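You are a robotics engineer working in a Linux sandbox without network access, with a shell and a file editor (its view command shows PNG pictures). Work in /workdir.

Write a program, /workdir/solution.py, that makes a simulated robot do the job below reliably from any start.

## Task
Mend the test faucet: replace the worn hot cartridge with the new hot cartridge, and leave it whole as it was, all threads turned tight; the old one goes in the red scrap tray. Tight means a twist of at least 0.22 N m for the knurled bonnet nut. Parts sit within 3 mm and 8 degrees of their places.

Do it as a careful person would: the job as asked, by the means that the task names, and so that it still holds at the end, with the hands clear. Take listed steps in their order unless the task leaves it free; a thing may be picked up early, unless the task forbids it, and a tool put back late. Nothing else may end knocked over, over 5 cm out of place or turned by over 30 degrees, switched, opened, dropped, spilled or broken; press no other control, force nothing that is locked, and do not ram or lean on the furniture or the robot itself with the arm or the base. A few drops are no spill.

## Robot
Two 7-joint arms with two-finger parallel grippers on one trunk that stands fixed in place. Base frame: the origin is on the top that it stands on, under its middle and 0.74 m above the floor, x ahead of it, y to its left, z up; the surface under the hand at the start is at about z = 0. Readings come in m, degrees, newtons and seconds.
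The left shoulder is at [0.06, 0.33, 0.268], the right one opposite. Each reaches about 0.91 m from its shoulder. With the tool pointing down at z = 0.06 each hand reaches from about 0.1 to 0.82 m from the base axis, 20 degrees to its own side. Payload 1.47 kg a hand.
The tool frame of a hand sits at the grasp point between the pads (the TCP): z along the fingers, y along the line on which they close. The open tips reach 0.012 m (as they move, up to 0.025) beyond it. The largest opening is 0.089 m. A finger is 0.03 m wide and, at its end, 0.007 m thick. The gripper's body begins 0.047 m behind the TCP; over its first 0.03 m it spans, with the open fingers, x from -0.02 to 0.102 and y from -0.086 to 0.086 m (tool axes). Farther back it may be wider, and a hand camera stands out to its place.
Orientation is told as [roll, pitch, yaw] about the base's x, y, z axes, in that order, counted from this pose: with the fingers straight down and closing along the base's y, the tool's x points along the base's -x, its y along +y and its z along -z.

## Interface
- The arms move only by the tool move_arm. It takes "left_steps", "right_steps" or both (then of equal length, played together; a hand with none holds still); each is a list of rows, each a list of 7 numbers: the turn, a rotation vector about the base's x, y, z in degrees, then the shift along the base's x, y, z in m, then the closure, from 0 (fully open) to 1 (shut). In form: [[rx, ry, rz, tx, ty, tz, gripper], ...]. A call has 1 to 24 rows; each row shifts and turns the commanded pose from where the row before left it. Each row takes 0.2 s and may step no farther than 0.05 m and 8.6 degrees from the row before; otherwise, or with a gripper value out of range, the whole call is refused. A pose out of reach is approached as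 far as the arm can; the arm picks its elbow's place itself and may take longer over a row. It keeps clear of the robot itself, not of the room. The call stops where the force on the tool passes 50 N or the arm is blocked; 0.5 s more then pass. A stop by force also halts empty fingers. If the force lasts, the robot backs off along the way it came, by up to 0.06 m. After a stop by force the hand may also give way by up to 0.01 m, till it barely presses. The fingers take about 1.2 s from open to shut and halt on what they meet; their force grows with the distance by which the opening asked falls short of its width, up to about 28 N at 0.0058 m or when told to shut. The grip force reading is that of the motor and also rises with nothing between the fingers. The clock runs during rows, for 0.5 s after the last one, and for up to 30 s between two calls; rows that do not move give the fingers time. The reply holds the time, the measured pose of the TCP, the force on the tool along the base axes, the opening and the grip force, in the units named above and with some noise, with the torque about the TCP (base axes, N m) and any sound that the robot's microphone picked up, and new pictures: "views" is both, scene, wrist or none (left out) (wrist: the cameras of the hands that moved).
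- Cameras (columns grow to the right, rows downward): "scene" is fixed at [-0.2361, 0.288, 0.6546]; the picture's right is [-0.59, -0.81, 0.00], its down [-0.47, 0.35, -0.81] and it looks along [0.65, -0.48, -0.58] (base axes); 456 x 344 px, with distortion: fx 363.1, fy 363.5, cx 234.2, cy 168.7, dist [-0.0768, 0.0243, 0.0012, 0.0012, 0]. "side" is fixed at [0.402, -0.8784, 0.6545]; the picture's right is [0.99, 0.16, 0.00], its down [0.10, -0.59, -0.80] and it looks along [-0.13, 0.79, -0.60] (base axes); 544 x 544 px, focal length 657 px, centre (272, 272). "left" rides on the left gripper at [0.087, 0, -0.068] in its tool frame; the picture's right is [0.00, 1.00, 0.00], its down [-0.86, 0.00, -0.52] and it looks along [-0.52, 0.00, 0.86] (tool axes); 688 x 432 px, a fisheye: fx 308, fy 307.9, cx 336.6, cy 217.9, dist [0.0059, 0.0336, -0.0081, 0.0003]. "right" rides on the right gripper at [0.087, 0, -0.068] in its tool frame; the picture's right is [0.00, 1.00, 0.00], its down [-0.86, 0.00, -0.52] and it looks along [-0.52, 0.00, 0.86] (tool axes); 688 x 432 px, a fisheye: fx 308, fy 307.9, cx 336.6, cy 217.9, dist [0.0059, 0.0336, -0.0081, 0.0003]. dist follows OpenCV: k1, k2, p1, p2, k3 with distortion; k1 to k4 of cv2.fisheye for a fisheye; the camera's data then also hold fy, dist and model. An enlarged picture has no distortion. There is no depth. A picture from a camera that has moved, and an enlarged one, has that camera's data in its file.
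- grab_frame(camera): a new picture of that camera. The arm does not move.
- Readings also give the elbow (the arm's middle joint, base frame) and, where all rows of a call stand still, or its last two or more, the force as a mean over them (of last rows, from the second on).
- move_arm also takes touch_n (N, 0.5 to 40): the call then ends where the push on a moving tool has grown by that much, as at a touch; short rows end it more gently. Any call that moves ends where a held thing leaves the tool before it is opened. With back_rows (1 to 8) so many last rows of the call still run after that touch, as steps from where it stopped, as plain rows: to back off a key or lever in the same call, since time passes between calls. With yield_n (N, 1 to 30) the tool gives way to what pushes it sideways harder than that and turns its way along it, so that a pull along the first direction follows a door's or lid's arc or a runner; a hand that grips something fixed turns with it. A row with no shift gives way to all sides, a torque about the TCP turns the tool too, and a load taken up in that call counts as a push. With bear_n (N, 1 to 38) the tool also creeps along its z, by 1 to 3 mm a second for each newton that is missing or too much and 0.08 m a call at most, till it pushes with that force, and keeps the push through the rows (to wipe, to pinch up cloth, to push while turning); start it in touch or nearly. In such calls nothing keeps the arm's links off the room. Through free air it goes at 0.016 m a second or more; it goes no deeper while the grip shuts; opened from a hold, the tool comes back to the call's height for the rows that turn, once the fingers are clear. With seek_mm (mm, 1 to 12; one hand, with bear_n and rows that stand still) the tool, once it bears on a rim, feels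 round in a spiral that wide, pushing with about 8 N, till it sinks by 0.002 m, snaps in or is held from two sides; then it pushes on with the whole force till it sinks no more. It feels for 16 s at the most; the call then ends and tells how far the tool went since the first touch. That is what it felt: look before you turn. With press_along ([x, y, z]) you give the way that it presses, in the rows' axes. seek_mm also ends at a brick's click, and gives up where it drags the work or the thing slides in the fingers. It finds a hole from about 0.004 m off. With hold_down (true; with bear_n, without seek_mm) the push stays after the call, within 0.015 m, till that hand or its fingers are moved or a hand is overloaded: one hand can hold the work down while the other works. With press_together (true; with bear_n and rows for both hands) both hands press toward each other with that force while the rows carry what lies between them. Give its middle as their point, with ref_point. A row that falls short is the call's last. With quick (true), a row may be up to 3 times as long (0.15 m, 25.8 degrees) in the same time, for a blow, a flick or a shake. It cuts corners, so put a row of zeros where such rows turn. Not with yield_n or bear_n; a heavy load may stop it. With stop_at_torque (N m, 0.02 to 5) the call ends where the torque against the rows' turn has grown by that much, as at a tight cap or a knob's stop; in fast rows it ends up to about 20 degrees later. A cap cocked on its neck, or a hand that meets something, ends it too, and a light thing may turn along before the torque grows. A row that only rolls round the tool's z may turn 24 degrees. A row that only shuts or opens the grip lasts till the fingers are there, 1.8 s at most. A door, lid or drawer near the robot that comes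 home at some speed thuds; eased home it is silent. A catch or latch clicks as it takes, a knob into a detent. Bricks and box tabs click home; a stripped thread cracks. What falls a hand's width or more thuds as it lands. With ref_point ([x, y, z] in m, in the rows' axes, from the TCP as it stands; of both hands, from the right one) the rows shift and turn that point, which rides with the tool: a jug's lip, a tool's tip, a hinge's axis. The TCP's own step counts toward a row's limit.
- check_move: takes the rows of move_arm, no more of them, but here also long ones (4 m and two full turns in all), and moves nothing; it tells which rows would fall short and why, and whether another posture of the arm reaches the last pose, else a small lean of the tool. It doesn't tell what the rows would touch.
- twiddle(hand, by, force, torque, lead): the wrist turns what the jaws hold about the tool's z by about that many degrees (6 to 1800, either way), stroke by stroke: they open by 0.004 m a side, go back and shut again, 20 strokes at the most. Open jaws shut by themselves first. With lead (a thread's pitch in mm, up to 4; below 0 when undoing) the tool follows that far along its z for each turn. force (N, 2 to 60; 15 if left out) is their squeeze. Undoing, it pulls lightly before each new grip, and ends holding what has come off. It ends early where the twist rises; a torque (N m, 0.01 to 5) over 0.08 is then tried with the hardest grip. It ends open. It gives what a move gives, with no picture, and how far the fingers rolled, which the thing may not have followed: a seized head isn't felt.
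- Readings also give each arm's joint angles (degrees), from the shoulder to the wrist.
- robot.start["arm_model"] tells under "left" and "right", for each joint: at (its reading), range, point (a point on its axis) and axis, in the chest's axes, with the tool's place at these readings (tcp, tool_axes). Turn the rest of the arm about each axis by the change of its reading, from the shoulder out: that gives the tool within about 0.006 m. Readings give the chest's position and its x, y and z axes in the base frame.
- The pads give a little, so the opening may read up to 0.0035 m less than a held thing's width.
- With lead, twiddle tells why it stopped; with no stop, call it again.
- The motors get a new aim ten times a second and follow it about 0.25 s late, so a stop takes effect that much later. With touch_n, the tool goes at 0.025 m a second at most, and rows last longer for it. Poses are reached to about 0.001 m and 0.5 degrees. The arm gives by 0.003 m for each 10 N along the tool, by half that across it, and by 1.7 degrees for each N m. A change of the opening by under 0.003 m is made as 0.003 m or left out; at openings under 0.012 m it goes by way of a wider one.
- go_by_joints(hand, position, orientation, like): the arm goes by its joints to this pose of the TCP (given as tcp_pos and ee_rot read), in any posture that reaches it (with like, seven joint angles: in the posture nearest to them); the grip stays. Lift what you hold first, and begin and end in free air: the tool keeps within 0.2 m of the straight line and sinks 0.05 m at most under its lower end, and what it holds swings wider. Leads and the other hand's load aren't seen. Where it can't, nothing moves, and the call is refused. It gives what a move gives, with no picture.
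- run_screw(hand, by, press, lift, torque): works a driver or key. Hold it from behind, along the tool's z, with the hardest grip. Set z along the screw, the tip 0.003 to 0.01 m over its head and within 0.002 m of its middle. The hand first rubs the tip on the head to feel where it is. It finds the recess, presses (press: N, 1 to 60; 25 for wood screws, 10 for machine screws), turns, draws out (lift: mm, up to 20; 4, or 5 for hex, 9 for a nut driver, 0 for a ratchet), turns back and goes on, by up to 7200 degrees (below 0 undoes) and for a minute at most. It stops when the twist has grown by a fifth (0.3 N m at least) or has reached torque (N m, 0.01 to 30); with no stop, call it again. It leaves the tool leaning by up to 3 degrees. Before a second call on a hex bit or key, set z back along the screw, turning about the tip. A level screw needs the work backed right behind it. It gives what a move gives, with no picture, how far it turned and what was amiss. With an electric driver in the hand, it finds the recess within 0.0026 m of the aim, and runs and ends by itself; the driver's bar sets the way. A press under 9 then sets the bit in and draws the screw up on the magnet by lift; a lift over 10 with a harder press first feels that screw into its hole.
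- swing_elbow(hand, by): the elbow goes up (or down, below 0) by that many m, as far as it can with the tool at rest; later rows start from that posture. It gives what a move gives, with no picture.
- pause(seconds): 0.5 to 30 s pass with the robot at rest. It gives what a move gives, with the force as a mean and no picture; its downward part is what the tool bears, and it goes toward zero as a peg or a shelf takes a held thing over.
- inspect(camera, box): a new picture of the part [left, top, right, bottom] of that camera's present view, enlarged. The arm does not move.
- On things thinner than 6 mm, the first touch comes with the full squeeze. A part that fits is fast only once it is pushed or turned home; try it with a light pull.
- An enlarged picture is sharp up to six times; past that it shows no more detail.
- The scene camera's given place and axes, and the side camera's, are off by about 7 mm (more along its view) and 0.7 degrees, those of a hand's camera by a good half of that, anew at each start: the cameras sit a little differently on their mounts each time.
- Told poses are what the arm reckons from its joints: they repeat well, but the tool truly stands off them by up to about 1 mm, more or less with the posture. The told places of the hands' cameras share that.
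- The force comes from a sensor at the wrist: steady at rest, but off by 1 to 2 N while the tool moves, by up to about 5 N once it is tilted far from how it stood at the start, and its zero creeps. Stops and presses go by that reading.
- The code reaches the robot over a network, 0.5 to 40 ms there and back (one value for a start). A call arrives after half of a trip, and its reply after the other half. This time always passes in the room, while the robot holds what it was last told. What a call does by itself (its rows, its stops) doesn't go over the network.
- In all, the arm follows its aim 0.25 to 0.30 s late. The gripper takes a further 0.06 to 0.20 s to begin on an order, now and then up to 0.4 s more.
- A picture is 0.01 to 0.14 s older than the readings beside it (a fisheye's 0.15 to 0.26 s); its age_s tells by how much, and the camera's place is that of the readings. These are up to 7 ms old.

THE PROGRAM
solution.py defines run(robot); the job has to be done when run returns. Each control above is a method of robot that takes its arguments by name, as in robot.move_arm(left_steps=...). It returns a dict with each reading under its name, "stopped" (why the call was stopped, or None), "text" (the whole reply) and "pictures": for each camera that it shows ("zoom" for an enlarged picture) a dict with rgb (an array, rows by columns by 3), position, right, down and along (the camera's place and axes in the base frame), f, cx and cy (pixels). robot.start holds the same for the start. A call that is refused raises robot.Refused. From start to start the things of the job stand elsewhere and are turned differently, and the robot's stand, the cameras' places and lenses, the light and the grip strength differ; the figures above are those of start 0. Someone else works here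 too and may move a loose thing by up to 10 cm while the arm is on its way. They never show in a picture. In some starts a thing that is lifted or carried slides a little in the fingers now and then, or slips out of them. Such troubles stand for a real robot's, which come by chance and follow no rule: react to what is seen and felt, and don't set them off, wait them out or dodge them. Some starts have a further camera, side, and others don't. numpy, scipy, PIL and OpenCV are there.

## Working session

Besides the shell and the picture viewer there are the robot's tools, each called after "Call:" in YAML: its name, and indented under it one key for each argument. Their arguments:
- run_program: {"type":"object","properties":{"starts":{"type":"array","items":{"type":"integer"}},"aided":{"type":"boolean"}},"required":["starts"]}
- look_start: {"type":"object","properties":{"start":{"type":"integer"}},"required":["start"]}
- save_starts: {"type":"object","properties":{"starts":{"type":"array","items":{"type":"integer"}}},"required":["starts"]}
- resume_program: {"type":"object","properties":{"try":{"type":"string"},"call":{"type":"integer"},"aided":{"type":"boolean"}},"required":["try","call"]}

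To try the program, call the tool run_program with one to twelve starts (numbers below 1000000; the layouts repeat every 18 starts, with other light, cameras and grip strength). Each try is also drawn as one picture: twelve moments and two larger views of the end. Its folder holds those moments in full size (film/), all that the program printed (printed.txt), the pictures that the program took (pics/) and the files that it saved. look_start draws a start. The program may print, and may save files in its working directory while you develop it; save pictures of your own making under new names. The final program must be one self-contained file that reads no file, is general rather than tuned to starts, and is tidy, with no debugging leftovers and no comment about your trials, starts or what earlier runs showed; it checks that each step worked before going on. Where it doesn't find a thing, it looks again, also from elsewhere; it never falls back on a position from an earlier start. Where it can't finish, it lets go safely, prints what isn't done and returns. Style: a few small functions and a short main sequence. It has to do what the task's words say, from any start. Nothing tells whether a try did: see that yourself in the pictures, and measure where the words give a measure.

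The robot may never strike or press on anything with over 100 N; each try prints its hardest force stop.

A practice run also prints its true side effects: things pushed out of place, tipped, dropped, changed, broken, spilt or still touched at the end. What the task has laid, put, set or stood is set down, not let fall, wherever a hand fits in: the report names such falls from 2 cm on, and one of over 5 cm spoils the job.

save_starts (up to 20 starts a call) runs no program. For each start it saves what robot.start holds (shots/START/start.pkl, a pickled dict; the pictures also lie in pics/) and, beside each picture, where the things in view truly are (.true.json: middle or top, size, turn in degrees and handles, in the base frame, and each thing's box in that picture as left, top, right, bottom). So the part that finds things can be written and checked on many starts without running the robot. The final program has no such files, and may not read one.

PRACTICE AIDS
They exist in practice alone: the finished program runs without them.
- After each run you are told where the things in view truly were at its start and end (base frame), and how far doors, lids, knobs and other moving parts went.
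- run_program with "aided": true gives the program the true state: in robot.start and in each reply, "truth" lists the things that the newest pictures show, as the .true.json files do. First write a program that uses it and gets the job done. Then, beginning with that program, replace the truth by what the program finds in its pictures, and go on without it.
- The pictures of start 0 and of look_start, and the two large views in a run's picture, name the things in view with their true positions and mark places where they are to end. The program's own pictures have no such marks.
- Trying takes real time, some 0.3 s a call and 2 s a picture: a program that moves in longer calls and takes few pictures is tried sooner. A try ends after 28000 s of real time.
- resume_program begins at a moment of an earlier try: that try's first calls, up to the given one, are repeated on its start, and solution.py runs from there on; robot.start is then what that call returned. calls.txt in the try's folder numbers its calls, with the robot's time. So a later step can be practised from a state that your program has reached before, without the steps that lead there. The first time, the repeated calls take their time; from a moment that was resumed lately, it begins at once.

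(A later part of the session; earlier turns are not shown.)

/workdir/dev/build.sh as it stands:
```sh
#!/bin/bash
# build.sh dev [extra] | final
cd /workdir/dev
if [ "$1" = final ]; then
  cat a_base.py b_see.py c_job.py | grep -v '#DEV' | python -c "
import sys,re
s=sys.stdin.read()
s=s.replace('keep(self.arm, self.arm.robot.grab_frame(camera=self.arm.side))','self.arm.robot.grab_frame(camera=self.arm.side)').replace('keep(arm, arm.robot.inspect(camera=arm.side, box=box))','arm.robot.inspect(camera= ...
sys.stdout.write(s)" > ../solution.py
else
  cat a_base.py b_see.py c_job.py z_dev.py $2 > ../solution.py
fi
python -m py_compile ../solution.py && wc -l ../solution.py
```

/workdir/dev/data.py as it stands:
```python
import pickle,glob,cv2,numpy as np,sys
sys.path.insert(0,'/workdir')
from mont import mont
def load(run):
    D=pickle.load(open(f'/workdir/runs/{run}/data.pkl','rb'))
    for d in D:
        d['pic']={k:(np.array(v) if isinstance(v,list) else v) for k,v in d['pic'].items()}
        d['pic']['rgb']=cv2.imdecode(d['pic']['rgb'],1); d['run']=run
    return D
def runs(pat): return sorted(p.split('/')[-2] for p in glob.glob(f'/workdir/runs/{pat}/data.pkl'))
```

```bash
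cd /workdir/dev; cat c_job.py
```

```text
# ---------------------------------------------------------------- finding things

RESTS = np.r_[[UP, -UP], heading(np.arange(0, 360, 10))]
STEM_TOP = 0.09
SEEN = 0.27


class Part:
    """A part of the valve, and where it was last known to be: its middle, its axis and its own x axis (mark).

    Seat is its underside's height on the valve. The pads take it at its width, pinch over its underside, the tips keeping low over that.
    """

    def __init__(self, name, shape, seat, width, pinch, low):
        self.name, self.shape, self.seat, self.width, self.pinch, self.low = name, shape, seat, width, pinch, low
        self.middle, self.axis, self.mark = None, UP, heading(0)
        self.lost = self.fitted = False


class Scout:
    """Finds the faucet and what stands round it, sends the spare arm aside, and keeps track of the parts."""

    def __init__(self, robot):
        self.robot, self.room, self.outlooks = robot, Room(), None
        arms = [Arm(robot, side, self.room) for side in ("left", "right")]
        self.spot_faucet(arms)
        self.arm, spare = sorted(arms, key=lambda arm: length(arm.base - self.room.faucet.world(BOARD[0])))
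        self.eye = Eye(self.arm)
        self.stow(spare)
        self.first_views = self.survey()
        self.measure_room(self.first_views)

    def spot_faucet(self, arms):
        views = [View(picture) for picture in self.robot.start["pictures"].values()]
        for turn, arm in itertools.product((0, 90, 90, -270), arms):
            if self.guess_faucet(views):
                return
            with contextlib.suppress(Trouble):
                arm.travel([(0, [pose([*arm.aim[:2], 0.42], arm.aim[3] + turn)])])
            views = [Eye(arm).wide(), View(self.robot.grab_frame(camera="scene")["pictures"]["scene"])]
        raise Trouble("the faucet does not show")

    def guess_faucet(self, views):
        merit, faucet = max((guess for view in views for guess in faucet_guesses(view)), key=lambda guess: guess[0], default=(0, None))
        say('faucet merit %.2f' % merit, faucet and (faucet.origin, faucet.yaw))  #DEV
        if merit > 0.2:
            self.room.faucet = faucet
        return merit > 0.2

    def stow(self, arm):
        side = np.sign(arm.base[1])
        arm.travel([(30 * k, [pose(arm.base + 0.26 * heading(side * way) + 0.42 * UP, yaw)])
                    for k, way in enumerate((20, 0, -15)) for yaw in range(0, 360, 30)])
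        tcp, axes, points, _ = arm.chain(arm.joints)
        bones = [*points[[1, 3, 5, 6]], tcp - 0.03 * axes[:, 2]]
        self.room.rods.update({f"spare arm {k}": (a, b, 0.06) for k, (a, b) in enumerate(zip(bones, bones[1:]))})

    def survey(self):
        """Four views from high over the hot valve, from the same poses each time."""
        arm, above, views = self.arm, self.room.faucet.origin + 0.33 * UP, []
        inward = bearing(arm.base - above)
        turns = np.copysign(1, wrap(arm.aim[3] - inward)) * np.array([135, 45, -45, -135])
        self.outlooks = self.outlooks or [[(abs(off), [pose(above, inward + turn + off)]) for off in (0, -20, 20, -40, 40)] for turn in turns]
        arm.jaws(OPEN)
        for options in self.outlooks:
            options[:] = [(0, arm.travel(options))]
            views.append(self.eye.wide())
        return views

    def elsewhere(self):
        """Pairs of views from other places round the faucet."""
        for u, v in itertools.product((0.35, 0.1, -0.15), (-0.2, 0.0)):
            with contextlib.suppress(Trouble):
                yield self.look_twice(self.room.faucet.world([u, v, 0]), (0.3,), lambda: self.eye.wide())

    def look_twice(self, spot, heights, look):
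        """Two views from over the spot, with the hand turned well apart."""
        views, yaws = [], []
        for _ in range(2):
            yaws.append(self.arm.travel([(10 * k + 500 * any(abs(wrap(yaw - other)) < 70 for other in yaws), [pose([*spot[:2], height], yaw)])
                                         for k, height in enumerate(heights) for yaw in range(0, 360, 15)])[0][3])
            views.append(look())
        return views

    def measure_room(self, views):
        room = self.room
        self.guess_faucet(views)
        self.eye.mount, room.faucet = calibrate(views, room.faucet)
        room.rods["valve"] = (room.faucet.origin, room.faucet.origin + UP * STEM_TOP, 0.026)
        room.leaflet = find_leaflet(views, room.faucet)
        self.locate_tray(views)
        points = room.faucet.world(grid(np.arange(-0.36, 0.56, 0.005), np.arange(-0.36, 0.16, 0.005), [0]))
        things = cKDTree(points[clutter(views, points) > 0.12])
        spots = room.faucet.world(grid(np.arange(-0.3, 0.5, 0.01), np.arange(-0.3, 0.1, 0.01), [0]))
        self.bare = spots[things.query(spots)[0] > 0.04]
        say('room', room.faucet.origin, room.faucet.yaw, 'leaflet', room.faucet.local(room.leaflet.origin), 'tray', room.faucet.local(room.tray.origin), 'bare', len(self.bare))  #DEV

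    def locate_tray(self, views):
        for views in itertools.chain([views], self.elsewhere()):
            tray = find_tray(views)
            if tray:
                self.room.tray = tray
                return
        raise Trouble("the scrap tray does not show")

    def seat(self, part):
        return self.room.faucet.origin + UP * (part.seat + part.shape.height / 2)

    def on_valve(self, part):
        return length((part.middle - self.seat(part))[:2]) < 0.006 and part.middle[2] > 0.03

    def resting(self, part, spot, reach, pitch, axes):
        """Places (middles, axes) that the part may have come to rest at near the spot, those on the valve too."""
        spots = spot * [1, 1, 0] + grid(*[np.arange(-reach, reach + 1e-6, pitch)] * 2, [0])
        spots = spots[length(spots - self.room.faucet.origin) > 0.015]
        spots[:, 2] = self.room.floor(spots)
        places = [(spots + UP * part.shape.rise(axis), np.tile(axis, (len(spots), 1))) for axis in axes]
        if length((spot - self.room.faucet.origin)[:2]) < reach + 0.01:
            stack = self.seat(part) + np.outer(np.arange(0, STEM_TOP - part.seat + 0.001, pitch), UP)
            places.append((stack, np.tile(UP, (len(stack), 1))))
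        return [np.concatenate(arrays) for arrays in zip(*places)]

    def note(self, part, views, middle, axis, score):
        """Takes a fit as the part's place, if it is good enough."""
        part.lost = score < SEEN
        truth_line(self, part, middle, axis, score)  #DEV
        if not part.lost:
            part.middle, part.axis, part.mark = middle, axis, part.shape.spin(views, middle, axis, part.mark)
            half = axis * max(0, part.shape.height / 2 - part.shape.radius)
            self.room.rods[part.name] = (middle - half, middle + half, part.shape.radius + 0.004)
            if self.on_valve(part):
                del self.room.rods[part.name]
        return not part.lost

    def sight(self, part):
        """From where the hand is, checks that the part is about where it should be, and measures it there."""
        views = [self.eye.close(part.middle)]
        if self.on_valve(part):
            places, moves = self.resting(part, self.seat(part), 0, 0.001, []), np.diag([0.3, 0.3, 1])
        else:
            places, moves = (part.middle + grid(*[np.arange(-0.012, 0.0121, 0.0015)] * 2, [0]), part.axis), np.eye(3)[:2]
        if not self.note(part, views, *part.shape.search(views, *places, 0.0015, moves)):
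            raise Trouble(f"the {part.name} is not where it was")

    def examine(self, part, spot):
        """Looks closely at a spot from two sides; true if the part is there, however it lies."""
        spot = spot * [1, 1, 0] + UP * (0.02 + self.room.floor(spot))
        views = self.look_twice(spot, (0.13, 0.17, 0.22), lambda: self.eye.close(spot, 0.06))
        middle, axis, score = part.shape.search(views, *self.resting(part, spot, 0.021, 0.003, RESTS), 0.003, np.eye(3), loose=True)
        taken = any(length(middle - (a + b) / 2) < 0.015 for name, (a, b, _) in self.room.rods.items() if name != "valve")
        axis = UP * np.sign(axis[2]) if abs(axis[2]) > 0.99 else axis
        rest = self.room.floor(middle) + part.shape.rise(axis)
        middle[2] = rest if abs(middle[2] - rest) < 0.005 else middle[2]
        return self.note(part, views, middle, axis, 0 if taken else score)

    def likely(self, part, views, before=None):
        """Spots worth a close look: where the table differs from the views before, and where something has the part's shape."""
        points = self.room.faucet.world(grid(np.arange(-0.4, 0.6, 0.002), np.arange(-0.4, 0.36, 0.002), [0]))
        points[:, 2] = self.room.floor(points)
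        free = self.room.distance(points + 0.012 * UP, ("board", "tray")) > 0.005
        spots = []
        if before:
            changed = cv2.GaussianBlur(np.float32(change(before, views, points + 0.012 * UP) * free).reshape(500, -1), (0, 0), 5).ravel()
            spots = sorted(points[peaks(points, changed - 0.12, 0.04, 6)], key=lambda spot: length(spot - part.middle))
            say('changed', [(self.room.faucet.local(points[i]).round(3).tolist(), round(float(changed[i]), 2)) for i in peaks(points, changed - 0.05, 0.04, 8)])  #DEV
        points = points[free & (points[:, 2] == 0) & (clutter(views, points) > 0.08)]
        scores = np.sort(part.shape.scores(views, points + UP * part.shape.rise(UP), UP, 0.001), 0)[-2:].mean(0)
        say('shaped', [(self.room.faucet.local(points[i]).round(3).tolist(), round(float(scores[i]), 2)) for i in peaks(points, scores, 0.03, 4)])  #DEV
        return spots + list(points[peaks(points, scores, 0.03, 4)])

    def places_to_look(self, part):
        if part.middle is None:
            yield from self.likely(part, self.first_views)
        else:
            yield part.middle
            yield from self.likely(part, self.survey(), self.first_views)
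            yield self.seat(part)
        for views in self.elsewhere():
            yield from self.likely(part, views)[:2]

    def find(self, part):
        self.room.rods.pop(part.name, None)
        for spot in self.places_to_look(part):
            with contextlib.suppress(Trouble):
                if self.examine(part, spot):
                    return
        raise Trouble(f"the {part.name} is nowhere to be seen")


# ---------------------------------------------------------------- handling the parts

TILTS = (-35, 50)
STROKE = np.array([0, 0, 0.0005, 120, 0])
THREAD = 0.0045
TIGHT = 0.38


def righting_tilt(axis):
    """The hand's tilt that sets upright what has this axis in the tool frame."""
    return np.degrees(np.arctan2(axis[0], -axis[2]))


class Fitter:
    """Takes the parts from place to place with one hand."""

    def __init__(self, robot):
        self.scout = Scout(robot)
        self.arm, self.room, self.held = self.scout.arm, self.scout.room, None
        self.knob = Part("knob", KNOB, 0.077, 0.0455, 0.0145, 0.002)
        self.sleeve = Part("trim sleeve", SLEEVE, 0.03, 0.045, 0.02, 0.006)
        self.nut = Part("bonnet nut", NUT, 0.042, 0.038, 0.0085, 0.002)
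        self.worn, self.new = (Part(name, CARTRIDGE, 0.034, 0.012, 0.038, 0.025) for name in ("worn cartridge", "new cartridge"))
        for part in (self.knob, self.sleeve, self.nut, self.worn):
            part.middle, part.mark = self.scout.seat(part), self.room.faucet.axes[0]

    def bring(self, part, place, arrived):
        """Works on until the part is seen to have arrived, taking it up again from wherever a mishap leaves it."""
        for _ in range(12):
            if part.lost:
                self.scout.find(part)
            if not self.held and arrived(part):
                return
            try:
                if not self.held:
                    self.pick(part)
                place(part)
            except Trouble as trouble:
                print(f"With the {part.name}: {trouble}.")
                say('TROUBLE', part.name, trouble)  #DEV
                self.recover(part)
        raise Trouble(f"the {part.name} would not go to its place")

    def recover(self, part):
        """Frees the hand after a mishap, with the part if it is still held."""
        arm = self.arm
        with contextlib.suppress(Trouble):
            arm.stay(3)
        if self.held and abs(arm.width - part.width) > 0.004:
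            self.let_go(part)
            part.lost = True
        elif not self.held and arm.closure == 1:
            self.let_go(part)
        with contextlib.suppress(Trouble):
            arm.rise(max(0.01, 0.16 - arm.aim[2]), touch_n=15)

    # ------------------------------------------------------------ taking

    def approach(self, part, yaw, tilt):
        """The poses that lead to the grip on the part, the grip last."""
        along = max(part.pinch, part.low + 0.019 * length(part.axis[:2])) - part.shape.height / 2
        grip = pose(part.middle + along * part.axis, yaw, tilt)
        grip = shifted(grip, -0.013 * tool_axes(grip)[:, 2])
        lowest = part.middle[2] - part.shape.rise(part.axis) + (part.low if part.axis[2] > 0.9 else 0.002)
        grip = shifted(grip, UP * max(0, lowest - over_table(grip, part.width)))
        near = shifted(grip, 0.015 * UP)
        return [shifted(near, -0.06 * tool_axes(grip)[:, 2]), near, grip]

    def grips(self, part):
        """The ways to take the part, as options for travel; best are those from which it can be set upright."""
        on_valve, level = self.scout.on_valve(part), abs(part.axis[2]) > 0.97
        yaws = bearing(part.mark) + np.arange(0, 360, 45 if part is self.knob else 15) if level else bearing(part.axis) + np.array([0, 180])
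        for yaw, tilt in itertools.product(yaws, [0] if on_valve else [0, -10, -20, -30, 10, 20, 30]):
            stops = self.approach(part, yaw, tilt)
            stops += [stops[-1] + STROKE] * int(on_valve and part is self.nut)
            upright = righting_tilt(part.axis @ tool_axes(stops[-1]))
            awry = abs(wrap((yaw + stops[-1][3]) / 2 - bearing(part.mark), 180 if part.shape is CARTRIDGE else 360))
            yield 0.3 * awry + 200 * (abs(upright) > 5) + 5 * abs(upright - np.clip(upright, *TILTS)) + abs(tilt), stops

    def pick(self, part):
        arm, scout = self.arm, self.scout
        on_valve, middle, mark = scout.on_valve(part), part.middle, part.mark
        arm.jaws(part.width + 0.018)
        try:
            *_, yaw, tilt = arm.travel(list(self.grips(part)), [part.name, "tray", "board"] + ["valve"] * int(on_valve))[0]
        except Trouble:
            part.lost = True
            raise
        scout.sight(part)
        turned = wrap(bearing(part.mark) - bearing(mark)) * (part is self.knob and part.axis[2] > 0.97)
        if length((part.middle - middle)[:2]) > 0.004 or abs(turned) > 8:
            raise Trouble("it has been moved")
        above, near, grip = self.approach(part, yaw + turned, tilt)
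        arm.move(above)
        if arm.move(near, touch_n=6) or arm.move(grip, 0.004, touch_n=6):
            part.lost = True
            raise Trouble("the fingers met something on their way down")
        self.grip(part)
        self.in_hand = np.array([part.middle - arm.pose[:3], part.axis, part.mark]) @ arm.axes * [[1, on_valve, 1], [1, 1, 1], [1, 1, 1]]
        if on_valve and part is self.nut:
            self.unscrew(part, grip)
        self.held, part.fitted = part, False
        self.room.rods.pop(part.name, None)
        arm.load = np.array([[*self.in_hand[0], max(part.shape.radius, part.shape.height / 2)]])
        arm.rise(0.01, 0.0025)
        arm.move(shifted(arm.aim, UP * (STEM_TOP + 0.02 - part.seat)) if on_valve else above, 0.01)

    def grip(self, part):
        self.arm.jaws(0)
        if abs(self.arm.width - part.width) > 0.004:
            part.lost = True
            raise Trouble("the fingers did not close on it")

    def unscrew(self, nut, grip):
        """Undoes the nut stroke by stroke, until it follows a light pull."""
        arm = self.arm
        for _ in range(16):
            arm.move(grip + STROKE, turn=20)
            grip, nut.middle = shifted(grip, STROKE[:3]), nut.middle + STROKE[:3]
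            if nut.middle[2] - self.scout.seat(nut)[2] > 0.003:
                arm.rise(0.003, 0.0015)
                arm.stay(3)
                if arm.force[2] > -3:
                    return
                arm.rise(-0.003)
            arm.jaws(nut.width + 0.01)
            arm.move(grip, turn=20)
            self.grip(nut)
        raise Trouble("it does not come off its thread")

    # ------------------------------------------------------------ setting down

    def carrying(self, middle, yaw, tilt):
        """The hand's pose that has the held part's middle at this point."""
        hand = pose(middle, yaw, tilt)
        return shifted(hand, -tool_axes(hand) @ self.in_hand[0])

    def let_go(self, part):
        if self.held:
            part.middle, part.axis, part.mark = self.in_hand @ self.arm.axes.T + [self.arm.pose[:3], 0 * UP, 0 * UP]
        self.held, self.arm.load = None, np.zeros((0, 4))
        self.arm.jaws(part.width + 0.018)

    def set_down(self, part, spots, tilts, skip=()):
        """Stands or lays the held part on the best of the spots; spots and tilts come with their costs."""
        arm, options = self.arm, []
        for (far, spot), (odd, tilt), yaw in itertools.product(spots, tilts, range(0, 360, 30)):
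            axis = tool_axes(pose(spot, yaw, tilt)) @ self.in_hand[1]
            down = self.carrying(spot + UP * part.shape.rise(axis), yaw, tilt)
            down = shifted(down, UP * max(0, spot[2] + 0.002 - over_table(down, arm.width)))
            options.append((far + odd, [shifted(down, 0.04 * UP), down]))
        down = arm.travel(options, skip, part.width + 0.018)[-1]
        if arm.move(shifted(down, 0.009 * UP), touch_n=4) or not arm.rise(-0.02, 0.002, touch_n=3):
            raise Trouble("it did not come down where it should")
        self.let_go(part)
        part.lost = True
        arm.move(shifted(arm.aim, 0.015 * UP - 0.06 * arm.axes[:, 2]))
        if part.axis[2] > 0.997:
            part.axis, part.middle[2] = UP, self.room.floor(part.middle) + part.shape.rise(UP)
            self.scout.sight(part)

    def park(self, part):
        """Sets the part down on the bare table: upright, or on its side if it has to be turned over in two goes."""
        arm, room, spots = self.arm, self.room, self.scout.bare
        reach = [length(spots - base) for base in (arm.base, arm.base * [1, -1, 1], 0 * UP)]
        gaps = room.distance(spots + 0.02 * UP)
        costs = 300 * length(spots - room.faucet.origin) + 3000 * np.maximum(0, 0.07 - gaps)
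        fit = (gaps > 0.05) & (reach[0] > 0.25) & (reach[0] < 0.68) & (reach[1] > 0.25) & (reach[2] > 0.14)
        upright = righting_tilt(self.in_hand[1])
        wanted = upright if abs(upright - np.clip(upright, *TILTS)) < 22 else upright - np.copysign(90, upright)
        best = np.clip(wanted, *TILTS)
        tilts = [(0, best)] + [(60, 0.9 * best), (400, wrap(upright, 90))] * int(abs(best) > 31)
        self.set_down(part, [(costs[i], spots[i]) for i in peaks(spots, fit * (1000 - costs), 0.04, 25)], tilts)

    def parked(self, part):
        clear = self.room.distance(part.middle, [part.name]) > 0.04
        return clear and part.axis[2] > 0.97 and self.room.floor(part.middle) == 0

    def scrap(self, part):
        arm, room = self.arm, self.room
        arm.travel([(0, [pose(room.tray.origin + 0.2 * UP, yaw, arm.aim[4])]) for yaw in range(0, 360, 30)])
        self.scout.locate_tray([self.scout.eye.wide()])
        self.set_down(part, [(0, room.tray.origin + 0.004 * UP)], [(0, wrap(righting_tilt(self.in_hand[1]), 90))], ["tray"])
        arm.rise(0.08)
        self.scout.locate_tray([self.scout.eye.wide()])

    def scrapped(self, part):
        return self.room.in_tray(part.middle) and part.middle[2] < 0.04

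    # ------------------------------------------------------------ fitting

    def gauge(self, part):
        """Measures where the part sits in the fingers, in case it has slid."""
        arm = self.arm
        view = self.scout.eye.close(arm.pose[:3] + arm.axes @ self.in_hand[0])
        view.window = lambda points: np.abs((points - arm.pose[:3]) @ arm.axes[:, 1]) < 0.45 * part.width
        places = arm.pose[:3] + (self.in_hand[0] + grid(np.arange(-0.008, 0.0081, 0.001), [0], np.arange(-0.01, 0.0101, 0.001))) @ arm.axes.T
        middle, _, score = part.shape.search([view], places, arm.axes @ self.in_hand[1], 0.001, np.eye(3))
        truth_line(self.scout, part, middle, UP, score); say('GAUGE', (1000 * self.in_hand[0]).round(1), (1000 * (middle - arm.pose[:3]) @ arm.axes).round(1))  #DEV
        if score > 0.2:
            self.in_hand[0] = (middle - arm.pose[:3]) @ arm.axes

    def put_on(self, part):
        arm, seat, faucet = self.arm, self.scout.seat(part), self.room.faucet
        tilt = righting_tilt(self.in_hand[1])
        if abs(tilt) > 5:
            return self.park(part)
        own = faucet.yaw - bearing(tool_axes(pose(seat, 0, tilt)) @ self.in_hand[2])
        lift, options = UP * (STEM_TOP + 0.03 - part.seat), []
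        for turn in np.arange(0, 360, part.shape.period):
            home = self.carrying(seat, own + turn, tilt)
            stops = [shifted(home, lift), home] + [home - STROKE] * int(part is self.nut)
            options.append((0.3 * abs(wrap((home + stops[-1])[3] / 2 - faucet.yaw)) + 40 * (turn > 0 and part is not self.nut), stops))
        yaw = arm.travel(options, ["valve", "board"])[0][3]
        self.gauge(part)
        try:
            self.slide_on(part, self.carrying(seat, yaw, tilt))
        except Trouble:
            if abs(arm.width - part.width) > 0.004:
                raise
            arm.move(shifted(self.carrying(seat, yaw, tilt), lift), 0.005)
            return self.park(part)
        self.let_go(part)
        if part is self.nut:
            self.tighten(part, yaw)
        arm.rise(0.06)
        if part is self.knob:
            self.press_home(part)
        arm.move(self.approach(part, yaw, 0)[0])
        self.scout.sight(part)
        part.fitted = True

    def slide_on(self, part, home):
        """Lowers the held part to its seat, feeling for the way in wherever it catches."""
        arm = self.arm
        first = 0.06 if part.shape is CARTRIDGE else STEM_TOP
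        short = 0.003 + THREAD * (part is self.nut)
        arm.move(shifted(home, UP * (first + 0.006 - part.seat)), 0.01)
        for _ in range(5):
            arm.rise(home[2] - 0.004 - arm.aim[2], 0.003, touch_n=4)
            gap = arm.pose[2] - home[2]
            say('GAP', part.name, round(gap, 4), (1000 * (arm.pose - home)[:2]).round(1))  #DEV
            if gap < short:
                return
            if part.shape is CARTRIDGE and gap < 0.008:
                arm.play(through([arm.aim + [0, 0, 0, turn, 0] for turn in (0, 12, -12, 0)], turn=2)[1:], bear_n=4)
            else:
                arm.stay(4, bear_n=6, seek_mm=3)
        raise Trouble("it does not slide on")

    def tighten(self, nut, yaw):
        """Runs the nut down stroke by stroke, and once it resists turns it on by degrees until the twist is enough."""
        arm, twists = self.arm, [0]
        for stroke in range(14):
            nut.middle, nut.axis = self.scout.seat(nut) + UP * max(0, THREAD - stroke * STROKE[2]), UP
            grip = self.approach(nut, yaw, 0)[-1]
            arm.move(grip, turn=20)
            zero = arm.torque[2]
            self.grip(nut)
            while wrap(yaw - arm.aim[3] - STROKE[3] / 2) < STROKE[3] / 2 - 1:
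                if twists[-1] < 0.1 and not arm.move(grip - STROKE, turn=10, stop_at_torque=0.15):
                    break
                arm.move(arm.aim - [0, 0, 0, 2, 0])
                twists.append(arm.torque[2] - zero)
                say('TWIST', round(twists[-1], 3))  #DEV
                if np.mean(twists[-2:]) > TIGHT:
                    return arm.jaws(nut.width + 0.018)
            arm.jaws(nut.width + 0.01)
        raise Trouble("it does not get tight")

    def press_home(self, knob):
        """Presses on the knob with the shut fingertips until it snaps."""
        arm = self.arm
        arm.jaws(0)
        top = self.scout.seat(knob) + UP * (KNOB.height / 2 + tip_reach(0))
        arm.move(pose(top + 0.012 * UP, arm.aim[3]), 0.01)
        arm.rise(-0.016, 0.002, touch_n=4)
        arm.heard.clear()
        for _ in range(14):
            if "snap" in str(arm.heard) or arm.force[2] > 38:
                break
            arm.rise(-0.0015)
        arm.rise(0.03)
        arm.jaws(knob.width + 0.018)
        if "snap" not in str(arm.heard):
            raise Trouble("it did not snap home")

    def seated(self, part):
        return part.fitted and self.scout.on_valve(part) and part.middle[2] - self.scout.seat(part)[2] < 0.002

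    def withdraw(self):
        """Sets down whatever is still held, and lifts the hand clear."""
        with contextlib.suppress(Trouble):
            if self.held:
                self.park(self.held)
        with contextlib.suppress(Trouble):
            self.arm.rise(max(0.01, 0.25 - self.arm.aim[2]))


def run(robot):
    try:
        fitter = Fitter(robot)
        fitter.scout.find(fitter.new)
    except (Trouble, robot.Refused) as trouble:
        return print(f"Nothing is done: {trouble}.")
    steps = [(f"take off the {part.name}", part, fitter.park, fitter.parked) for part in (fitter.knob, fitter.sleeve, fitter.nut)]
    steps += [("scrap the worn cartridge", fitter.worn, fitter.scrap, fitter.scrapped)]
    steps += [(f"fit the {part.name}", part, fitter.put_on, fitter.seated) for part in (fitter.new, fitter.nut, fitter.sleeve, fitter.knob)]
    try:
        while steps:
            say('STEP', steps[0][0])  #DEV
            fitter.bring(*steps[0][1:])
            steps.pop(0)
        print("The faucet is mended.")
    except (Trouble, robot.Refused) as trouble:
        say(traceback.format_exc())  #DEV
        print(f"Stopped, as {trouble}. Not done: {', '.join(step[0] for step in steps)}.")
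    fitter.withdraw()
```

```bash
cd /workdir; cat dev/z_dev.py; cat build.sh; cat dev/sh.sh; ls dev; ls runs | tail -30
```

```text
import time, traceback, pickle, collections
np.set_printoptions(precision=4,suppress=True,linewidth=200)
LOG=open('log.txt','w'); DATA=[]; WHY=collections.Counter(); TRUTH={}
TNAME={'knob':'hot knob','trim sleeve':'trim sleeve','bonnet nut':'knurled bonnet nut','worn cartridge':'worn hot cartridge','new cartridge':'hot cartridge'}
def say(*a): print(*a,file=LOG,flush=True)
def log(arm, r):
    arm.reply=r
    extra=[l[:230] for l in r['text'].split('\n') if not l.startswith(('left_','right_','chest','clock','truth','left joints','right joints'))]
    extra=[e.replace('the force on the tool changed by as much as was asked','TOUCH').split('; the commanded')[0] for e in extra]
    say(f"  {arm.side[0]} t={r['clock']:.1f}",arm.pose.round(4).tolist(),'F',arm.force.tolist(),'T',arm.torque.tolist(),'w',arm.width,'j',arm.joints.round().astype(int).tolist(),extra or '')
def keep(arm,r):
    TRUTH['now']=r.get('truth') or []; TRUTH['n']=TRUTH.get('n',0)+1
    say('PIC',TRUTH['n'],list(r['pictures']))
    return r
def truth_line(scout,part,middle,axis,score):
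    ts=[t for t in TRUTH['now'] if t['name']==TNAME[part.name]]
    t=min(ts,key=lambda t:length(t['centre']-middle)) if ts else None
    say('FIT',part.name,'score %.2f'%score,(1000*scout.room.faucet.local(middle)).round(1),'axis',axis.round(2),'mark was %.0f'%bearing(part.mark),
        t and f"err {(1000*(middle-t['centre'])).round(1)} yaw {t['yaw']} tilt {t['tilt']}")
#!/bin/bash
grep -v -E "^  [lr] t=|^   route|^PIC" /workdir/runs/$1/log.txt | cut -c1-${2:-200}
a_base.py
b_see.py
b_see_v1.py
build.sh
c_job.py
cal.pkl
cam.py
data.py
e1.py
e10.py
e2.py
e3.py
e4.py
e5.py
e6.py
e7.py
e8.py
e9.py
lib.py
lib0.py
m1.py
m2.py
mock.py
o1.txt
o2.txt
obs.pkl
p1.py
p2.py
sh.sh
t1.py
t10.py
t11.py
t12.py
t13.py
t14.py
t15.py
t16.py
t17.py
t18.py
t19.py
t2.py
t3.py
t4.py
t5.py
t6.py
t7.py
t8.py
t9.py
z_dev.py
014_start22
014_start23
014_start24
014_start25
014_start26
014_start27
014_start30
014_start31
015_start36
015_start38
015_start41
015_start47
016_start36
016_start38
016_start41
016_start47
017_start0
017_start2
018_start1
018_start10
018_start11
018_start12
018_start13
018_start3
018_start4
018_start5
018_start6
018_start7
018_start8
018_start9cat: build.sh: No such file or directory
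```

```bash
cd /workdir; cat dev/build.sh; dev/sh.sh 018_start5 220 | head -150
```

```text
#!/bin/bash
# build.sh dev [extra] | final
cd /workdir/dev
if [ "$1" = final ]; then
  cat a_base.py b_see.py c_job.py | grep -v '#DEV' | python -c "
import sys,re
s=sys.stdin.read()
s=s.replace('keep(self.arm, self.arm.robot.grab_frame(camera=self.arm.side))','self.arm.robot.grab_frame(camera=self.arm.side)').replace('keep(arm, arm.robot.inspect(camera=arm.side, box=box))','arm.robot.inspect(camera=arm.side, box=box)')
sys.stdout.write(s)" > ../solution.py
else
  cat a_base.py b_see.py c_job.py z_dev.py $2 > ../solution.py
fi
python -m py_compile ../solution.py && wc -l ../solution.py
faucet merit 0.65 (array([ 0.272, -0.12 ,  0.   ]), np.float64(-89.42706130231652))
faucet merit 0.62 (array([ 0.27 , -0.128,  0.   ]), np.float64(-90.0))
cal 7 rms 0.69 [-2.  -0.1  1.7] [0.07 0.1  0.04]
room [ 0.2703 -0.1301  0.    ] -89.92547208754922 leaflet [0.222 0.132 0.   ] tray [ 0.3783 -0.0583  0.    ] bare 1029
shaped [([-0.158, -0.08, 0.0], 0.24), ([0.054, -0.238, 0.0], 0.18), ([-0.064, -0.036, 0.0], 0.15), ([-0.064, 0.032, 0.0], 0.13)]
FIT new cartridge score 0.28 [-159.5  -74.4   29.7] axis [ 0.4  -0.06  0.91] mark was 0 err [164.7 213.2   1.7] yaw 68.0 tilt 0
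STEP take off the knob
FIT knob score 0.59 [-0.4  0.3 92.5] axis [0. 0. 1.] mark was -90 err [0.6 0.2 0.5] yaw -90.0 tilt 0
FIT knob score 0.65 [ -40.4 -120.    15.5] axis [0. 0. 1.] mark was -90 err [ 0.3  0.1 -0.5] yaw -90.0 tilt 0
STEP take off the trim sleeve
FIT trim sleeve score 0.55 [ 0.2  0.1 47. ] axis [0. 0. 1.] mark was -90 err [ 0.4 -0.3 -1. ] yaw -90.0 tilt 0
FIT trim sleeve score 0.58 [-139.4   19.4   17.5] axis [0. 0. 1.] mark was -90 err [ 0.5 -0.7 -0.5] yaw -90.0 tilt 0
STEP take off the bonnet nut
FIT bonnet nut score 0.54 [ 0.2 -0.3 50. ] axis [0. 0. 1.] mark was -90 err [-0.  -0.3 -1. ] yaw -90.0 tilt 0
FIT bonnet nut score 0.71 [-209.8   90.2    8.5] axis [0. 0. 1.] mark was 30 err [ 0.3 -0.2 -0.5] yaw -90.0 tilt 0
STEP scrap the worn cartridge
FIT worn cartridge score 0.40 [ 1.4  0.1 60. ] axis [0. 0. 1.] mark was -90 err [ 0.4 -1.5 -2. ] yaw -90.0 tilt 0
FIT worn cartridge score 0.57 [378.3 -57.6  32. ] axis [0. 0. 1.] mark was -118 err [0.2 0.5 0. ] yaw -120.0 tilt 0
STEP fit the new cartridge
FIT new cartridge score 0.18 [-157.1  -54.2   29.7] axis [ 0.4  -0.06  0.91] mark was -15 err [184.9 210.9   1.7] yaw 68.0 tilt 0
TROUBLE new cartridge the new cartridge is not where it was
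FIT new cartridge score 0.16 [-165.7  -70.2   29.6] axis [0.01 0.24 0.97] mark was -15 err [168.8 219.5   1.6] yaw 68.0 tilt 0
changed [([-0.036, 0.022, 0.03], 0.77), ([0.41, -0.06, 0.004], 0.53), ([-0.062, -0.086, 0.0], 0.46), ([0.354, -0.048, 0.004], 0.43), ([-0.172, 0.044, 0.0], 0.34), ([-0.022, -0.082, 0.0], 0.28), ([-0.056, -0.176, 0.0], 0.
shaped [([-0.158, -0.08, 0.0], 0.23), ([0.054, -0.238, 0.0], 0.17), ([-0.066, -0.024, 0.0], 0.13), ([-0.066, 0.032, 0.0], 0.13)]
FIT new cartridge score 0.15 [ -38.5 -100.2   29.6] axis [ 0.09 -0.21  0.97] mark was -15 err [139.1  92.2   1.6] yaw 68.0 tilt 0
FIT new cartridge score 0.13 [-157.1   50.    29.3] axis [-0.13 -0.1  -0.99] mark was -15 err [289.1 211.    1.3] yaw 68.0 tilt 0
FIT new cartridge score 0.14 [ -4.8 -75.5  14. ] axis [-0.99 -0.01  0.15] mark was -15 err [163.8  58.6 -14. ] yaw 68.0 tilt 0
FIT new cartridge score 0.14 [-14.1  21.1  59.3] axis [-0.12 -0.13 -0.98] mark was -15 err [260.4  68.   31.3] yaw 68.0 tilt 0
FIT new cartridge score 0.00 [378.3 -57.7  32. ] axis [0. 0. 1.] mark was -15 err [ 182.  -324.5    4. ] yaw 68.0 tilt 0
FIT new cartridge score 0.16 [393.1 -39.   10.4] axis [-1.   -0.01  0.07] mark was -15 err [ 200.8 -339.3  -17.6] yaw 68.0 tilt 0
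FIT new cartridge score 0.28 [-159.7  -74.    29.6] axis [ 0.4  -0.05  0.91] mark was -15 err [165.1 213.5   1.6] yaw 68.0 tilt 0
FIT new cartridge score 0.15 [-159.   -66.9   29.6] axis [ 0.4  -0.05  0.91] mark was -12 err [172.1 212.7   1.6] yaw 68.0 tilt 0
TROUBLE new cartridge the new cartridge is not where it was
FIT new cartridge score 0.16 [-144.1  -92.1    6.4] axis [-0.59 -0.73 -0.34] mark was -12 err [147.  197.9 -21.6] yaw 68.0 tilt 0
changed [([-0.038, 0.02, 0.03], 0.81), ([0.408, -0.06, 0.004], 0.5), ([0.354, -0.048, 0.004], 0.42), ([-0.172, 0.044, 0.0], 0.33), ([-0.066, -0.092, 0.0], 0.31), ([-0.058, -0.164, 0.0], 0.29), ([0.004, -0.038, 0.03], 0.2
shaped [([-0.16, -0.08, 0.0], 0.24), ([0.054, -0.238, 0.0], 0.19), ([-0.066, 0.032, 0.0], 0.16), ([-0.066, -0.038, 0.0], 0.15)]
FIT new cartridge score 0.12 [ -45.8 -105.    29.7] axis [-0.18  0.27  0.95] mark was -12 err [134.2  99.6   1.7] yaw 68.0 tilt 0
FIT new cartridge score 0.14 [-157.6   49.4   29.3] axis [-0.14 -0.09 -0.99] mark was -12 err [288.5 211.6   1.3] yaw 68.0 tilt 0
FIT new cartridge score 0.11 [ -47.8 -140.2   13.2] axis [-0.8   0.25 -0.55] mark was -12 err [ 99.  101.5 -14.8] yaw 68.0 tilt 0
FIT new cartridge score 0.14 [-48.8  35.1  41.8] axis [ 0.01 -1.   -0.06] mark was -12 err [274.4 102.7  13.8] yaw 68.0 tilt 0
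FIT new cartridge score 0.00 [378.6 -57.6  32. ] axis [0. 0. 1.] mark was -12 err [ 182.2 -324.8    4. ] yaw 68.0 tilt 0
FIT new cartridge score 0.14 [396.2 -41.5  17.2] axis [-0.99  0.01 -0.12] mark was -12 err [ 198.3 -342.3  -10.8] yaw 68.0 tilt 0
FIT new cartridge score 0.26 [-163.5  -83.8   23.9] axis [-0.35  0.27  0.9 ] mark was -12 err [155.3 217.3  -4.1] yaw 68.0 tilt 0
FIT new cartridge score 0.49 [  53.1 -239.    28. ] axis [0. 0. 1.] mark was -12 err [0.3 0.5 0. ] yaw 68.0 tilt 0
FIT new cartridge score 0.56 [  53.8 -239.5   28. ] axis [0. 0. 1.] mark was 68 err [-0.2 -0.3  0. ] yaw 68.0 tilt 0
TROUBLE new cartridge stopped in row 16 (right hand): the held thing left the tool; the commanded pose is now the measured one
FIT new cartridge score 0.13 [-205.   -51.5   11.8] axis [0.73 0.36 0.58] mark was 75 err [31.6  3.8  0.8] yaw 144.0 tilt 88
changed [([-0.194, -0.078, 0.0], 0.88), ([-0.036, 0.022, 0.03], 0.77), ([0.05, -0.226, 0.0], 0.71), ([0.408, -0.06, 0.004], 0.48), ([-0.058, -0.082, 0.0], 0.46), ([0.354, -0.048, 0.004], 0.43), ([-0.17, 0.05, 0.0], 0.37)
shaped [([-0.158, -0.08, 0.0], 0.22), ([-0.064, -0.036, 0.0], 0.14), ([-0.064, 0.032, 0.0], 0.13), ([0.142, -0.062, 0.0], 0.13)]
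FIT new cartridge score 0.55 [-201.3  -82.9   10.9] axis [-0.56 -0.83  0.03] mark was 75 err [ 0.1  0.1 -0.1] yaw 144.0 tilt 88
FIT new cartridge score 0.54 [-201.7  -83.    10.9] axis [-0.56 -0.83  0.03] mark was 144 err [ 0.   0.5 -0.1] yaw 144.0 tilt 88
TROUBLE new cartridge the fingers met something on their way down
FIT new cartridge score 0.52 [-201.5  -83.3   10.8] axis [-0.57 -0.82  0.03] mark was 145 err [-0.3  0.2 -0.2] yaw 144.0 tilt 88
FIT new cartridge score 0.52 [-201.2  -83.9   10.8] axis [-0.57 -0.82  0.03] mark was 143 err [-0.8 -0.  -0.2] yaw 144.0 tilt 88
TROUBLE new cartridge the fingers met something on their way down
FIT new cartridge score 0.52 [-201.8  -83.1   10.7] axis [-0.56 -0.83  0.03] mark was 144 err [-0.1  0.6 -0.3] yaw 144.0 tilt 88
FIT new cartridge score 0.54 [-201.5  -83.    10.7] axis [-0.56 -0.83  0.03] mark was 144 err [-0.   0.3 -0.3] yaw 144.0 tilt 88
TROUBLE new cartridge the fingers met something on their way down
FIT new cartridge score 0.58 [-201.8  -83.    10.8] axis [-0.56 -0.83  0.03] mark was 145 err [ 0.   0.6 -0.2] yaw 144.0 tilt 88
FIT new cartridge score 0.54 [-201.3  -83.8   10.8] axis [-0.56 -0.83  0.03] mark was 144 err [-0.8  0.1 -0.2] yaw 144.0 tilt 88
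TROUBLE new cartridge the fingers met something on their way down
FIT new cartridge score 0.50 [-201.7  -83.2   10.8] axis [-0.56 -0.83  0.03] mark was 144 err [-0.1  0.5 -0.2] yaw 144.0 tilt 88
FIT new cartridge score 0.52 [-201.9  -82.8   10.8] axis [-0.56 -0.83  0.03] mark was 144 err [ 0.2  0.6 -0.2] yaw 144.0 tilt 88
TROUBLE new cartridge the fingers met something on their way down
FIT new cartridge score 0.57 [-201.4  -82.9   10.9] axis [-0.56 -0.83  0.03] mark was 145 err [ 0.1  0.2 -0.1] yaw 144.0 tilt 88
FIT new cartridge score 0.52 [-201.3  -83.8   10.9] axis [-0.56 -0.83  0.03] mark was 144 err [-0.8  0.1 -0.1] yaw 144.0 tilt 88
TROUBLE new cartridge the fingers met something on their way down
FIT new cartridge score 0.50 [-201.8  -83.2   10.8] axis [-0.56 -0.82  0.03] mark was 144 err [-0.2  0.6 -0.2] yaw 144.0 tilt 88
FIT new cartridge score 0.53 [-201.8  -83.1   10.8] axis [-0.56 -0.82  0.03] mark was 144 err [-0.   0.6 -0.2] yaw 144.0 tilt 88
TROUBLE new cartridge the fingers met something on their way down
FIT new cartridge score 0.57 [-201.5  -83.    10.6] axis [-0.56 -0.83  0.02] mark was 145 err [-0.   0.3 -0.4] yaw 144.0 tilt 88
FIT new cartridge score 0.53 [-201.9  -83.3   10.6] axis [-0.56 -0.83  0.02] mark was 144 err [-0.3  0.7 -0.4] yaw 144.0 tilt 88
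TROUBLE new cartridge the fingers met something on their way down
FIT new cartridge score 0.52 [-201.7  -83.1   10.7] axis [-0.56 -0.83  0.02] mark was 144 err [-0.1  0.5 -0.3] yaw 144.0 tilt 88
FIT new cartridge score 0.53 [-201.7  -83.    10.7] axis [-0.56 -0.83  0.02] mark was 144 err [ 0.   0.5 -0.3] yaw 144.0 tilt 88
TROUBLE new cartridge the fingers met something on their way down
Traceback (most recent call last):
  File "solution.py", line 1084, in run
    fitter.bring(*steps[0][1:])
    ~~~~~~~~~~~~^^^^^^^^^^^^^^^
  File "solution.py", line 814, in bring
    raise Trouble(f"the {part.name} would not go to its place")
<run_path>.Trouble: the new cartridge would not go to its place
```

```bash
cd /workdir; cat dev/lib.py; cat dev/mock.py; ls runs/018_start5 runs/018_start5/film; ls shots/5 shots/5/pics
```

```text
import sys,time,collections
sys.path.insert(0,'/workdir/dev')
from data import load,runs,mont
exec(open('/workdir/dev/a_base.py').read()); exec(open('/workdir/dev/b_see.py').read())
np.set_printoptions(precision=4,suppress=True,linewidth=200)
say=print
def draw(v,shape,mid,ax,col=(0,255,0),im=None):
    im=v.picture["rgb"][:,:,::-1].copy() if im is None else im
    p,t,s=shape.outline(mid[None],ax[None],v.eye,1.5)
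    for q in v.project(p)[s]: cv2.circle(im,tuple((q*8).round().astype(int)),8 if not v.fisheye else 0,col,-1,cv2.LINE_AA,3)
    return im
def tr(d,name):
    return [t for t in d['truth'] if t['name']==name]
def dot(v,p,col):
    "centroid of the coloured dot near world point p, on plane z=p[2]"
    g=grid(np.arange(-0.02,0.02,0.0004),np.arange(-0.02,0.02,0.0004),[0])+p
    px=v.project(g); c,ins=v.sample(v.picture["rgb"].astype(np.float32),px)
    if not ins.all(): return None
    s=(c[:,0]-c[:,1])/(c.sum(1)+30) if col=='r' else (c[:,2]-c[:,0])/(c.sum(1)+30)
    m=(s>0.4*s.max())&(s>0.05)
    n,l,st,ce=cv2.connectedComponentsWithStats(m.reshape(100,100).astype(np.uint8))
    if n<2: return None
    k=1+np.argmax(st[1:,4]); pts=np.argwhere(l==k)[:,::-1].astype(np.float32)
    h=cv2.convexHull(pts); M=cv2.moments(h)
    if not 0.75<M['m00']*0.16/(np.pi*9.3**2)<1.25: return None
    return v.project(p+[M['m01']/M['m00']*0.0004-0.02,M['m10']/M['m00']*0.0004-0.02,0])
def rough_cal(D):
    T={t['name']:np.array(t['centre']) for d in D[:7] for t in d['truth'] if 'centre' in t}
    obs=[]
    for d in D[:9]:
        if d['tag'] not in('survey','seated'): continue
        v=View(d['pic'])
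        for j,(n,c) in enumerate((('hot knob','r'),('cold knob','b'))):
            q=dot(v,T[n]*[1,1,0]+UP*0.1072,c)
            if q is not None: obs.append((v,j,q))
    def res(x):
        P=np.array([[*x[6:8],0.1072],[*x[8:10],0.1072]])
        r=[(v.remount(x[:6]).project(P[j]).astype(float)-q)/v.focus*length(P[j]-v.eye)/0.0003 for v,j,q in obs]
        return np.r_[np.ravel(r),x[:3]/0.004,x[3:6]/0.007,(length(P[0]-P[1])-0.2)/0.0003]
    x0=np.r_[np.zeros(6),T['hot knob'][:2],T['cold knob'][:2]]
    from scipy.optimize import approx_fprime
    r=least_squares(res,x0,jac=lambda x:approx_fprime(x,res,1e-4),loss='soft_l1')
    return r.x[:6],r.x[6:]-x0[6:],np.sqrt(np.mean(r.fun[:-7]**2))*0.3,len(obs)
TN={'knob':'hot knob','sleeve':'trim sleeve','nut':'knurled bonnet nut','old':'worn hot cartridge','new':'hot cartridge'}
def true_of(d):
    ts=tr(d,TN[d['name']])
    if not ts: return None
    return min(ts,key=lambda t:length((np.array(t['centre'])-d['pose'][:3])[:2]))
def hough(items,h,rmax=27,zmax=60,step=0.1,half=False):
    "items: (view, mid, axis)"
    R=np.arange(2,rmax,step); Z=np.arange(-2,zmax,step); acc=np.zeros((len(Z),len(R)))
    ph=np.linspace(0,2*np.pi,48,endpoint=False)
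    for v,m,a in items:
        x=unit((v.eye-m)-((v.eye-m)@a)*a); y=np.cross(a,x)
        rad=np.cos(ph)[:,None]*x+np.sin(ph)[:,None]*y; tan=-np.sin(ph)[:,None]*x+np.cos(ph)[:,None]*y
        for i,z in enumerate(Z):
            P=m+a*(z/1000-h/2)+R[:,None,None]/1000*rad
            acc[i]+=v.match(P,np.broadcast_to(tan,P.shape),np.ones(P.shape[:2]),0.00001)
    return R,Z,acc/len(items)
def show_hough(R,Z,acc,n=16):
    from scipy.ndimage import maximum_filter
    pk=np.argwhere((acc==maximum_filter(acc,7))); pk=sorted(pk,key=lambda p:-acc[tuple(p)])[:n]
    print('  '.join('(%.1f,%.1f):%.2f'%(R[j],Z[i],acc[i,j]) for i,j in pk))
    im=cv2.applyColorMap((acc[::-1].clip(0,None)/acc.max()*255).astype(np.uint8),cv2.COLORMAP_INFERNO)
    return cv2.resize(im,None,fx=1.5,fy=1.5)
import pickle
def groups(pat='016*',kind='zoom'):
    "sets of pictures of one part in one state"
    C=pickle.load(open('/workdir/dev/cal.pkl','rb')); out=[]
    for r in runs(pat):
        cur=None
        for i,d in enumerate(load(r)):
            d['i']=i
            if d['tag'] in('carried','held','survey'): cur=None
            if d['kind']==('zoom' if kind=='zoom' else d['side']) and d['tag'] in('look','above') and true_of(d):
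                t=true_of(d)
                if cur is None or cur['name']!=d['name'] or length(np.subtract(cur['t']['centre'],t['centre']))>0.0015:
                    cur=dict(run=r,name=d['name'],t=t,views=[],axis=d.get('axis') if d.get('axis') is not None else UP,idx=[]); out.append(cur)
                cur['views'].append(View(d['pic'],C[r])); cur['idx'].append(i)
    return out
def turned(axis,tilts):
    a=unit(np.cross(axis,[0.3,0.5,0.8])); return unit(axis+tilts[:,:1]*a+tilts[:,1:]*np.cross(axis,a))
SH={'knob':KNOB,'sleeve':SLEEVE,'nut':NUT,'old':CARTRIDGE,'new':CARTRIDGE}
def room_of(D):
    T={t['name']:t for d in D[:7] for t in d['truth']}; room=Room(); room.faucet=Frame(T['hot knob']['centre'],T['hot knob']['yaw'])
    L=T['leaflet']; room.leaflet=Frame(np.array(L['centre'])-0.0965*heading(L['yaw']+90),L['yaw'])
    Y=T['red scrap tray']; room.tray=Frame(Y.get('top',Y.get('centre')),Y['yaw']); return room,T
"""Offline stand-in: kinematics only, to test routes."""
import sys,pickle,json,glob,os,numpy as np
from scipy.spatial.transform import Rotation
os.chdir('/tmp')
class Mock:
    class Refused(Exception): pass
    def __init__(s,n,G):
        s.G=G; s.start=pickle.load(open(f'/workdir/shots/{n}/start.pkl','rb')); s.T={}
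        for f in glob.glob(f'/workdir/shots/{n}/pics/*.true.json'):
            for t in json.load(open(f))['things']:
                if 'centre' in t and t['name']!='trim sleeve': s.T[t['name']]=t
        H=s.T['hot knob']['centre']
        for k,p in G['PARTS'].items():
            if k not in('new','knob'): s.T[p['t']]=dict(name=p['t'],centre=[H[0],H[1],p['seat']+p['h']/2],yaw=s.T['hot knob']['yaw'],tilt=0)
        s.start['truth']=[dict(t) for t in s.T.values()]
        s.arms={k:G['Arm'](s,k,G['Room']()) for k in('left','right')}
        s.r=dict(s.start); s.held=None; s.order=['knob','sleeve','nut','old']; s.r['pictures']={}
    def reply(s):
        r=dict(s.r); r['truth']=[dict(t) for t in s.T.values()]; r['text']='every row is in reach'; return r
    def check_move(s,**k): return s.reply()
    def pause(s,seconds): return s.reply()
    def grab_frame(s,camera): return s.reply()
    def move_arm(s,left_steps=None,right_steps=None,**o):
        side='left' if left_steps else 'right'; a=s.arms[side]; rows=np.array(left_steps or right_steps); G=s.G
        assert len(rows)<=24 and (np.linalg.norm(rows[:,3:6],axis=1)<=0.05).all()
        p,R,j=a.pose[:3].copy(),a.axes,a.joints; p0,R0=p.copy(),R
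        for row in rows:
            R=Rotation.from_rotvec(row[:3],degrees=True).as_matrix()@R; p=p+row[3:6]
            for _ in range(10):
                tcp,Q,pts,ln=a.chain(j); m=np.r_[p-tcp,0.3*Rotation.from_matrix(R@Q.T).as_rotvec()]
                J=np.c_[np.cross(ln,tcp-pts),0.3*ln].T; j=j+np.degrees(J.T@np.linalg.solve(J@J.T+1e-4*np.eye(6),m))
        s.r[side+'_tcp_pos']=p.tolist(); s.r[side+'_ee_rot']=Rotation.from_matrix(R*[-1,1,-1]).as_euler('xyz',degrees=True).tolist(); s.r[side+'_joint angles']=j.tolist()
        s.r['clock']+=0.2*len(rows)+0.5
        w=(1-rows[-1,6])*0.089
        if s.held:
            t=s.T[G['PARTS'][s.held]['t']]; t['centre']=(p+R@R0.T@(np.array(t['centre'])-p0)).tolist(); t['yaw']+=Rotation.from_matrix(R@R0.T).as_euler('xyz',degrees=True)[2]
            if w>0: 
                if np.hypot(*(p[:2]-s.start['truth'][[t['name'] for t in s.start['truth']].index('hot knob')]['centre'][:2]))<0.003: t['centre'][2]=G['PARTS'][s.held]['seat']+G['PARTS'][s.held]['h']/2
                s.held=None
        elif w==0:
            s.held=min(G['PARTS'],key=lambda k:np.linalg.norm(np.array(s.T[G['PARTS'][k]['t']]['centre'])+[0,0,G['PARTS'][k]['grip']-G['PARTS'][k]['h']/2]-p))
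        s.r[side+'_width']=G['PARTS'][s.held]['w'] if s.held else w
        a.read(s.r); return s.reply()
if __name__=='__main__':
    src=open('/workdir/solution.py').read()
    for n in map(int,sys.argv[1:]):
        G={}; exec(src.replace("'log.txt'",f"'mock{n}.txt'").replace('        if z:\n','        if 0:\n'),G); m=Mock(n,G); print(n,end=' '); G['run'](m)
        L=open(f'mock{n}.txt').read().split('\n')
        print('   clock',round(m.r['clock']),'relay' if any('RELAY' in l for l in L) else '',[l for l in L if 'survey view' in l],'max plan',max(float(l.split('plan ')[1].split('s')[0]) for l in L if 'route' in l and 'plan' in l))
        print('   parked',[ (l.split()[2],np.round(eval(l[l.index('['):l.index(']')+1])[:2],2).tolist()) for l in L if 'TRUTH parked' in l])
        if 'FAILED' in '\n'.join(L): print('\n'.join(l for l in L[-14:] if 'File' in l))
runs/018_start5:
calls.txt
film
film.png
log.txt
pics
printed.txt
solution.py

runs/018_start5/film:
00_0s.png
01_43s.png
02_67s.png
03_102s.png
04_146s.png
05_187s.png
06_264s.png
07_329s.png
08_458s.png
09_631s.png
10_703s.png
11_801s.png
shots/5:
pics
start.pkl

shots/5/pics:
000_left.json
000_left.png
000_left.true.json
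000_right.json
000_right.png
000_right.true.json
000_scene.json
000_scene.png
000_scene.true.json
000_side.json
000_side.png
000_side.true.json
```

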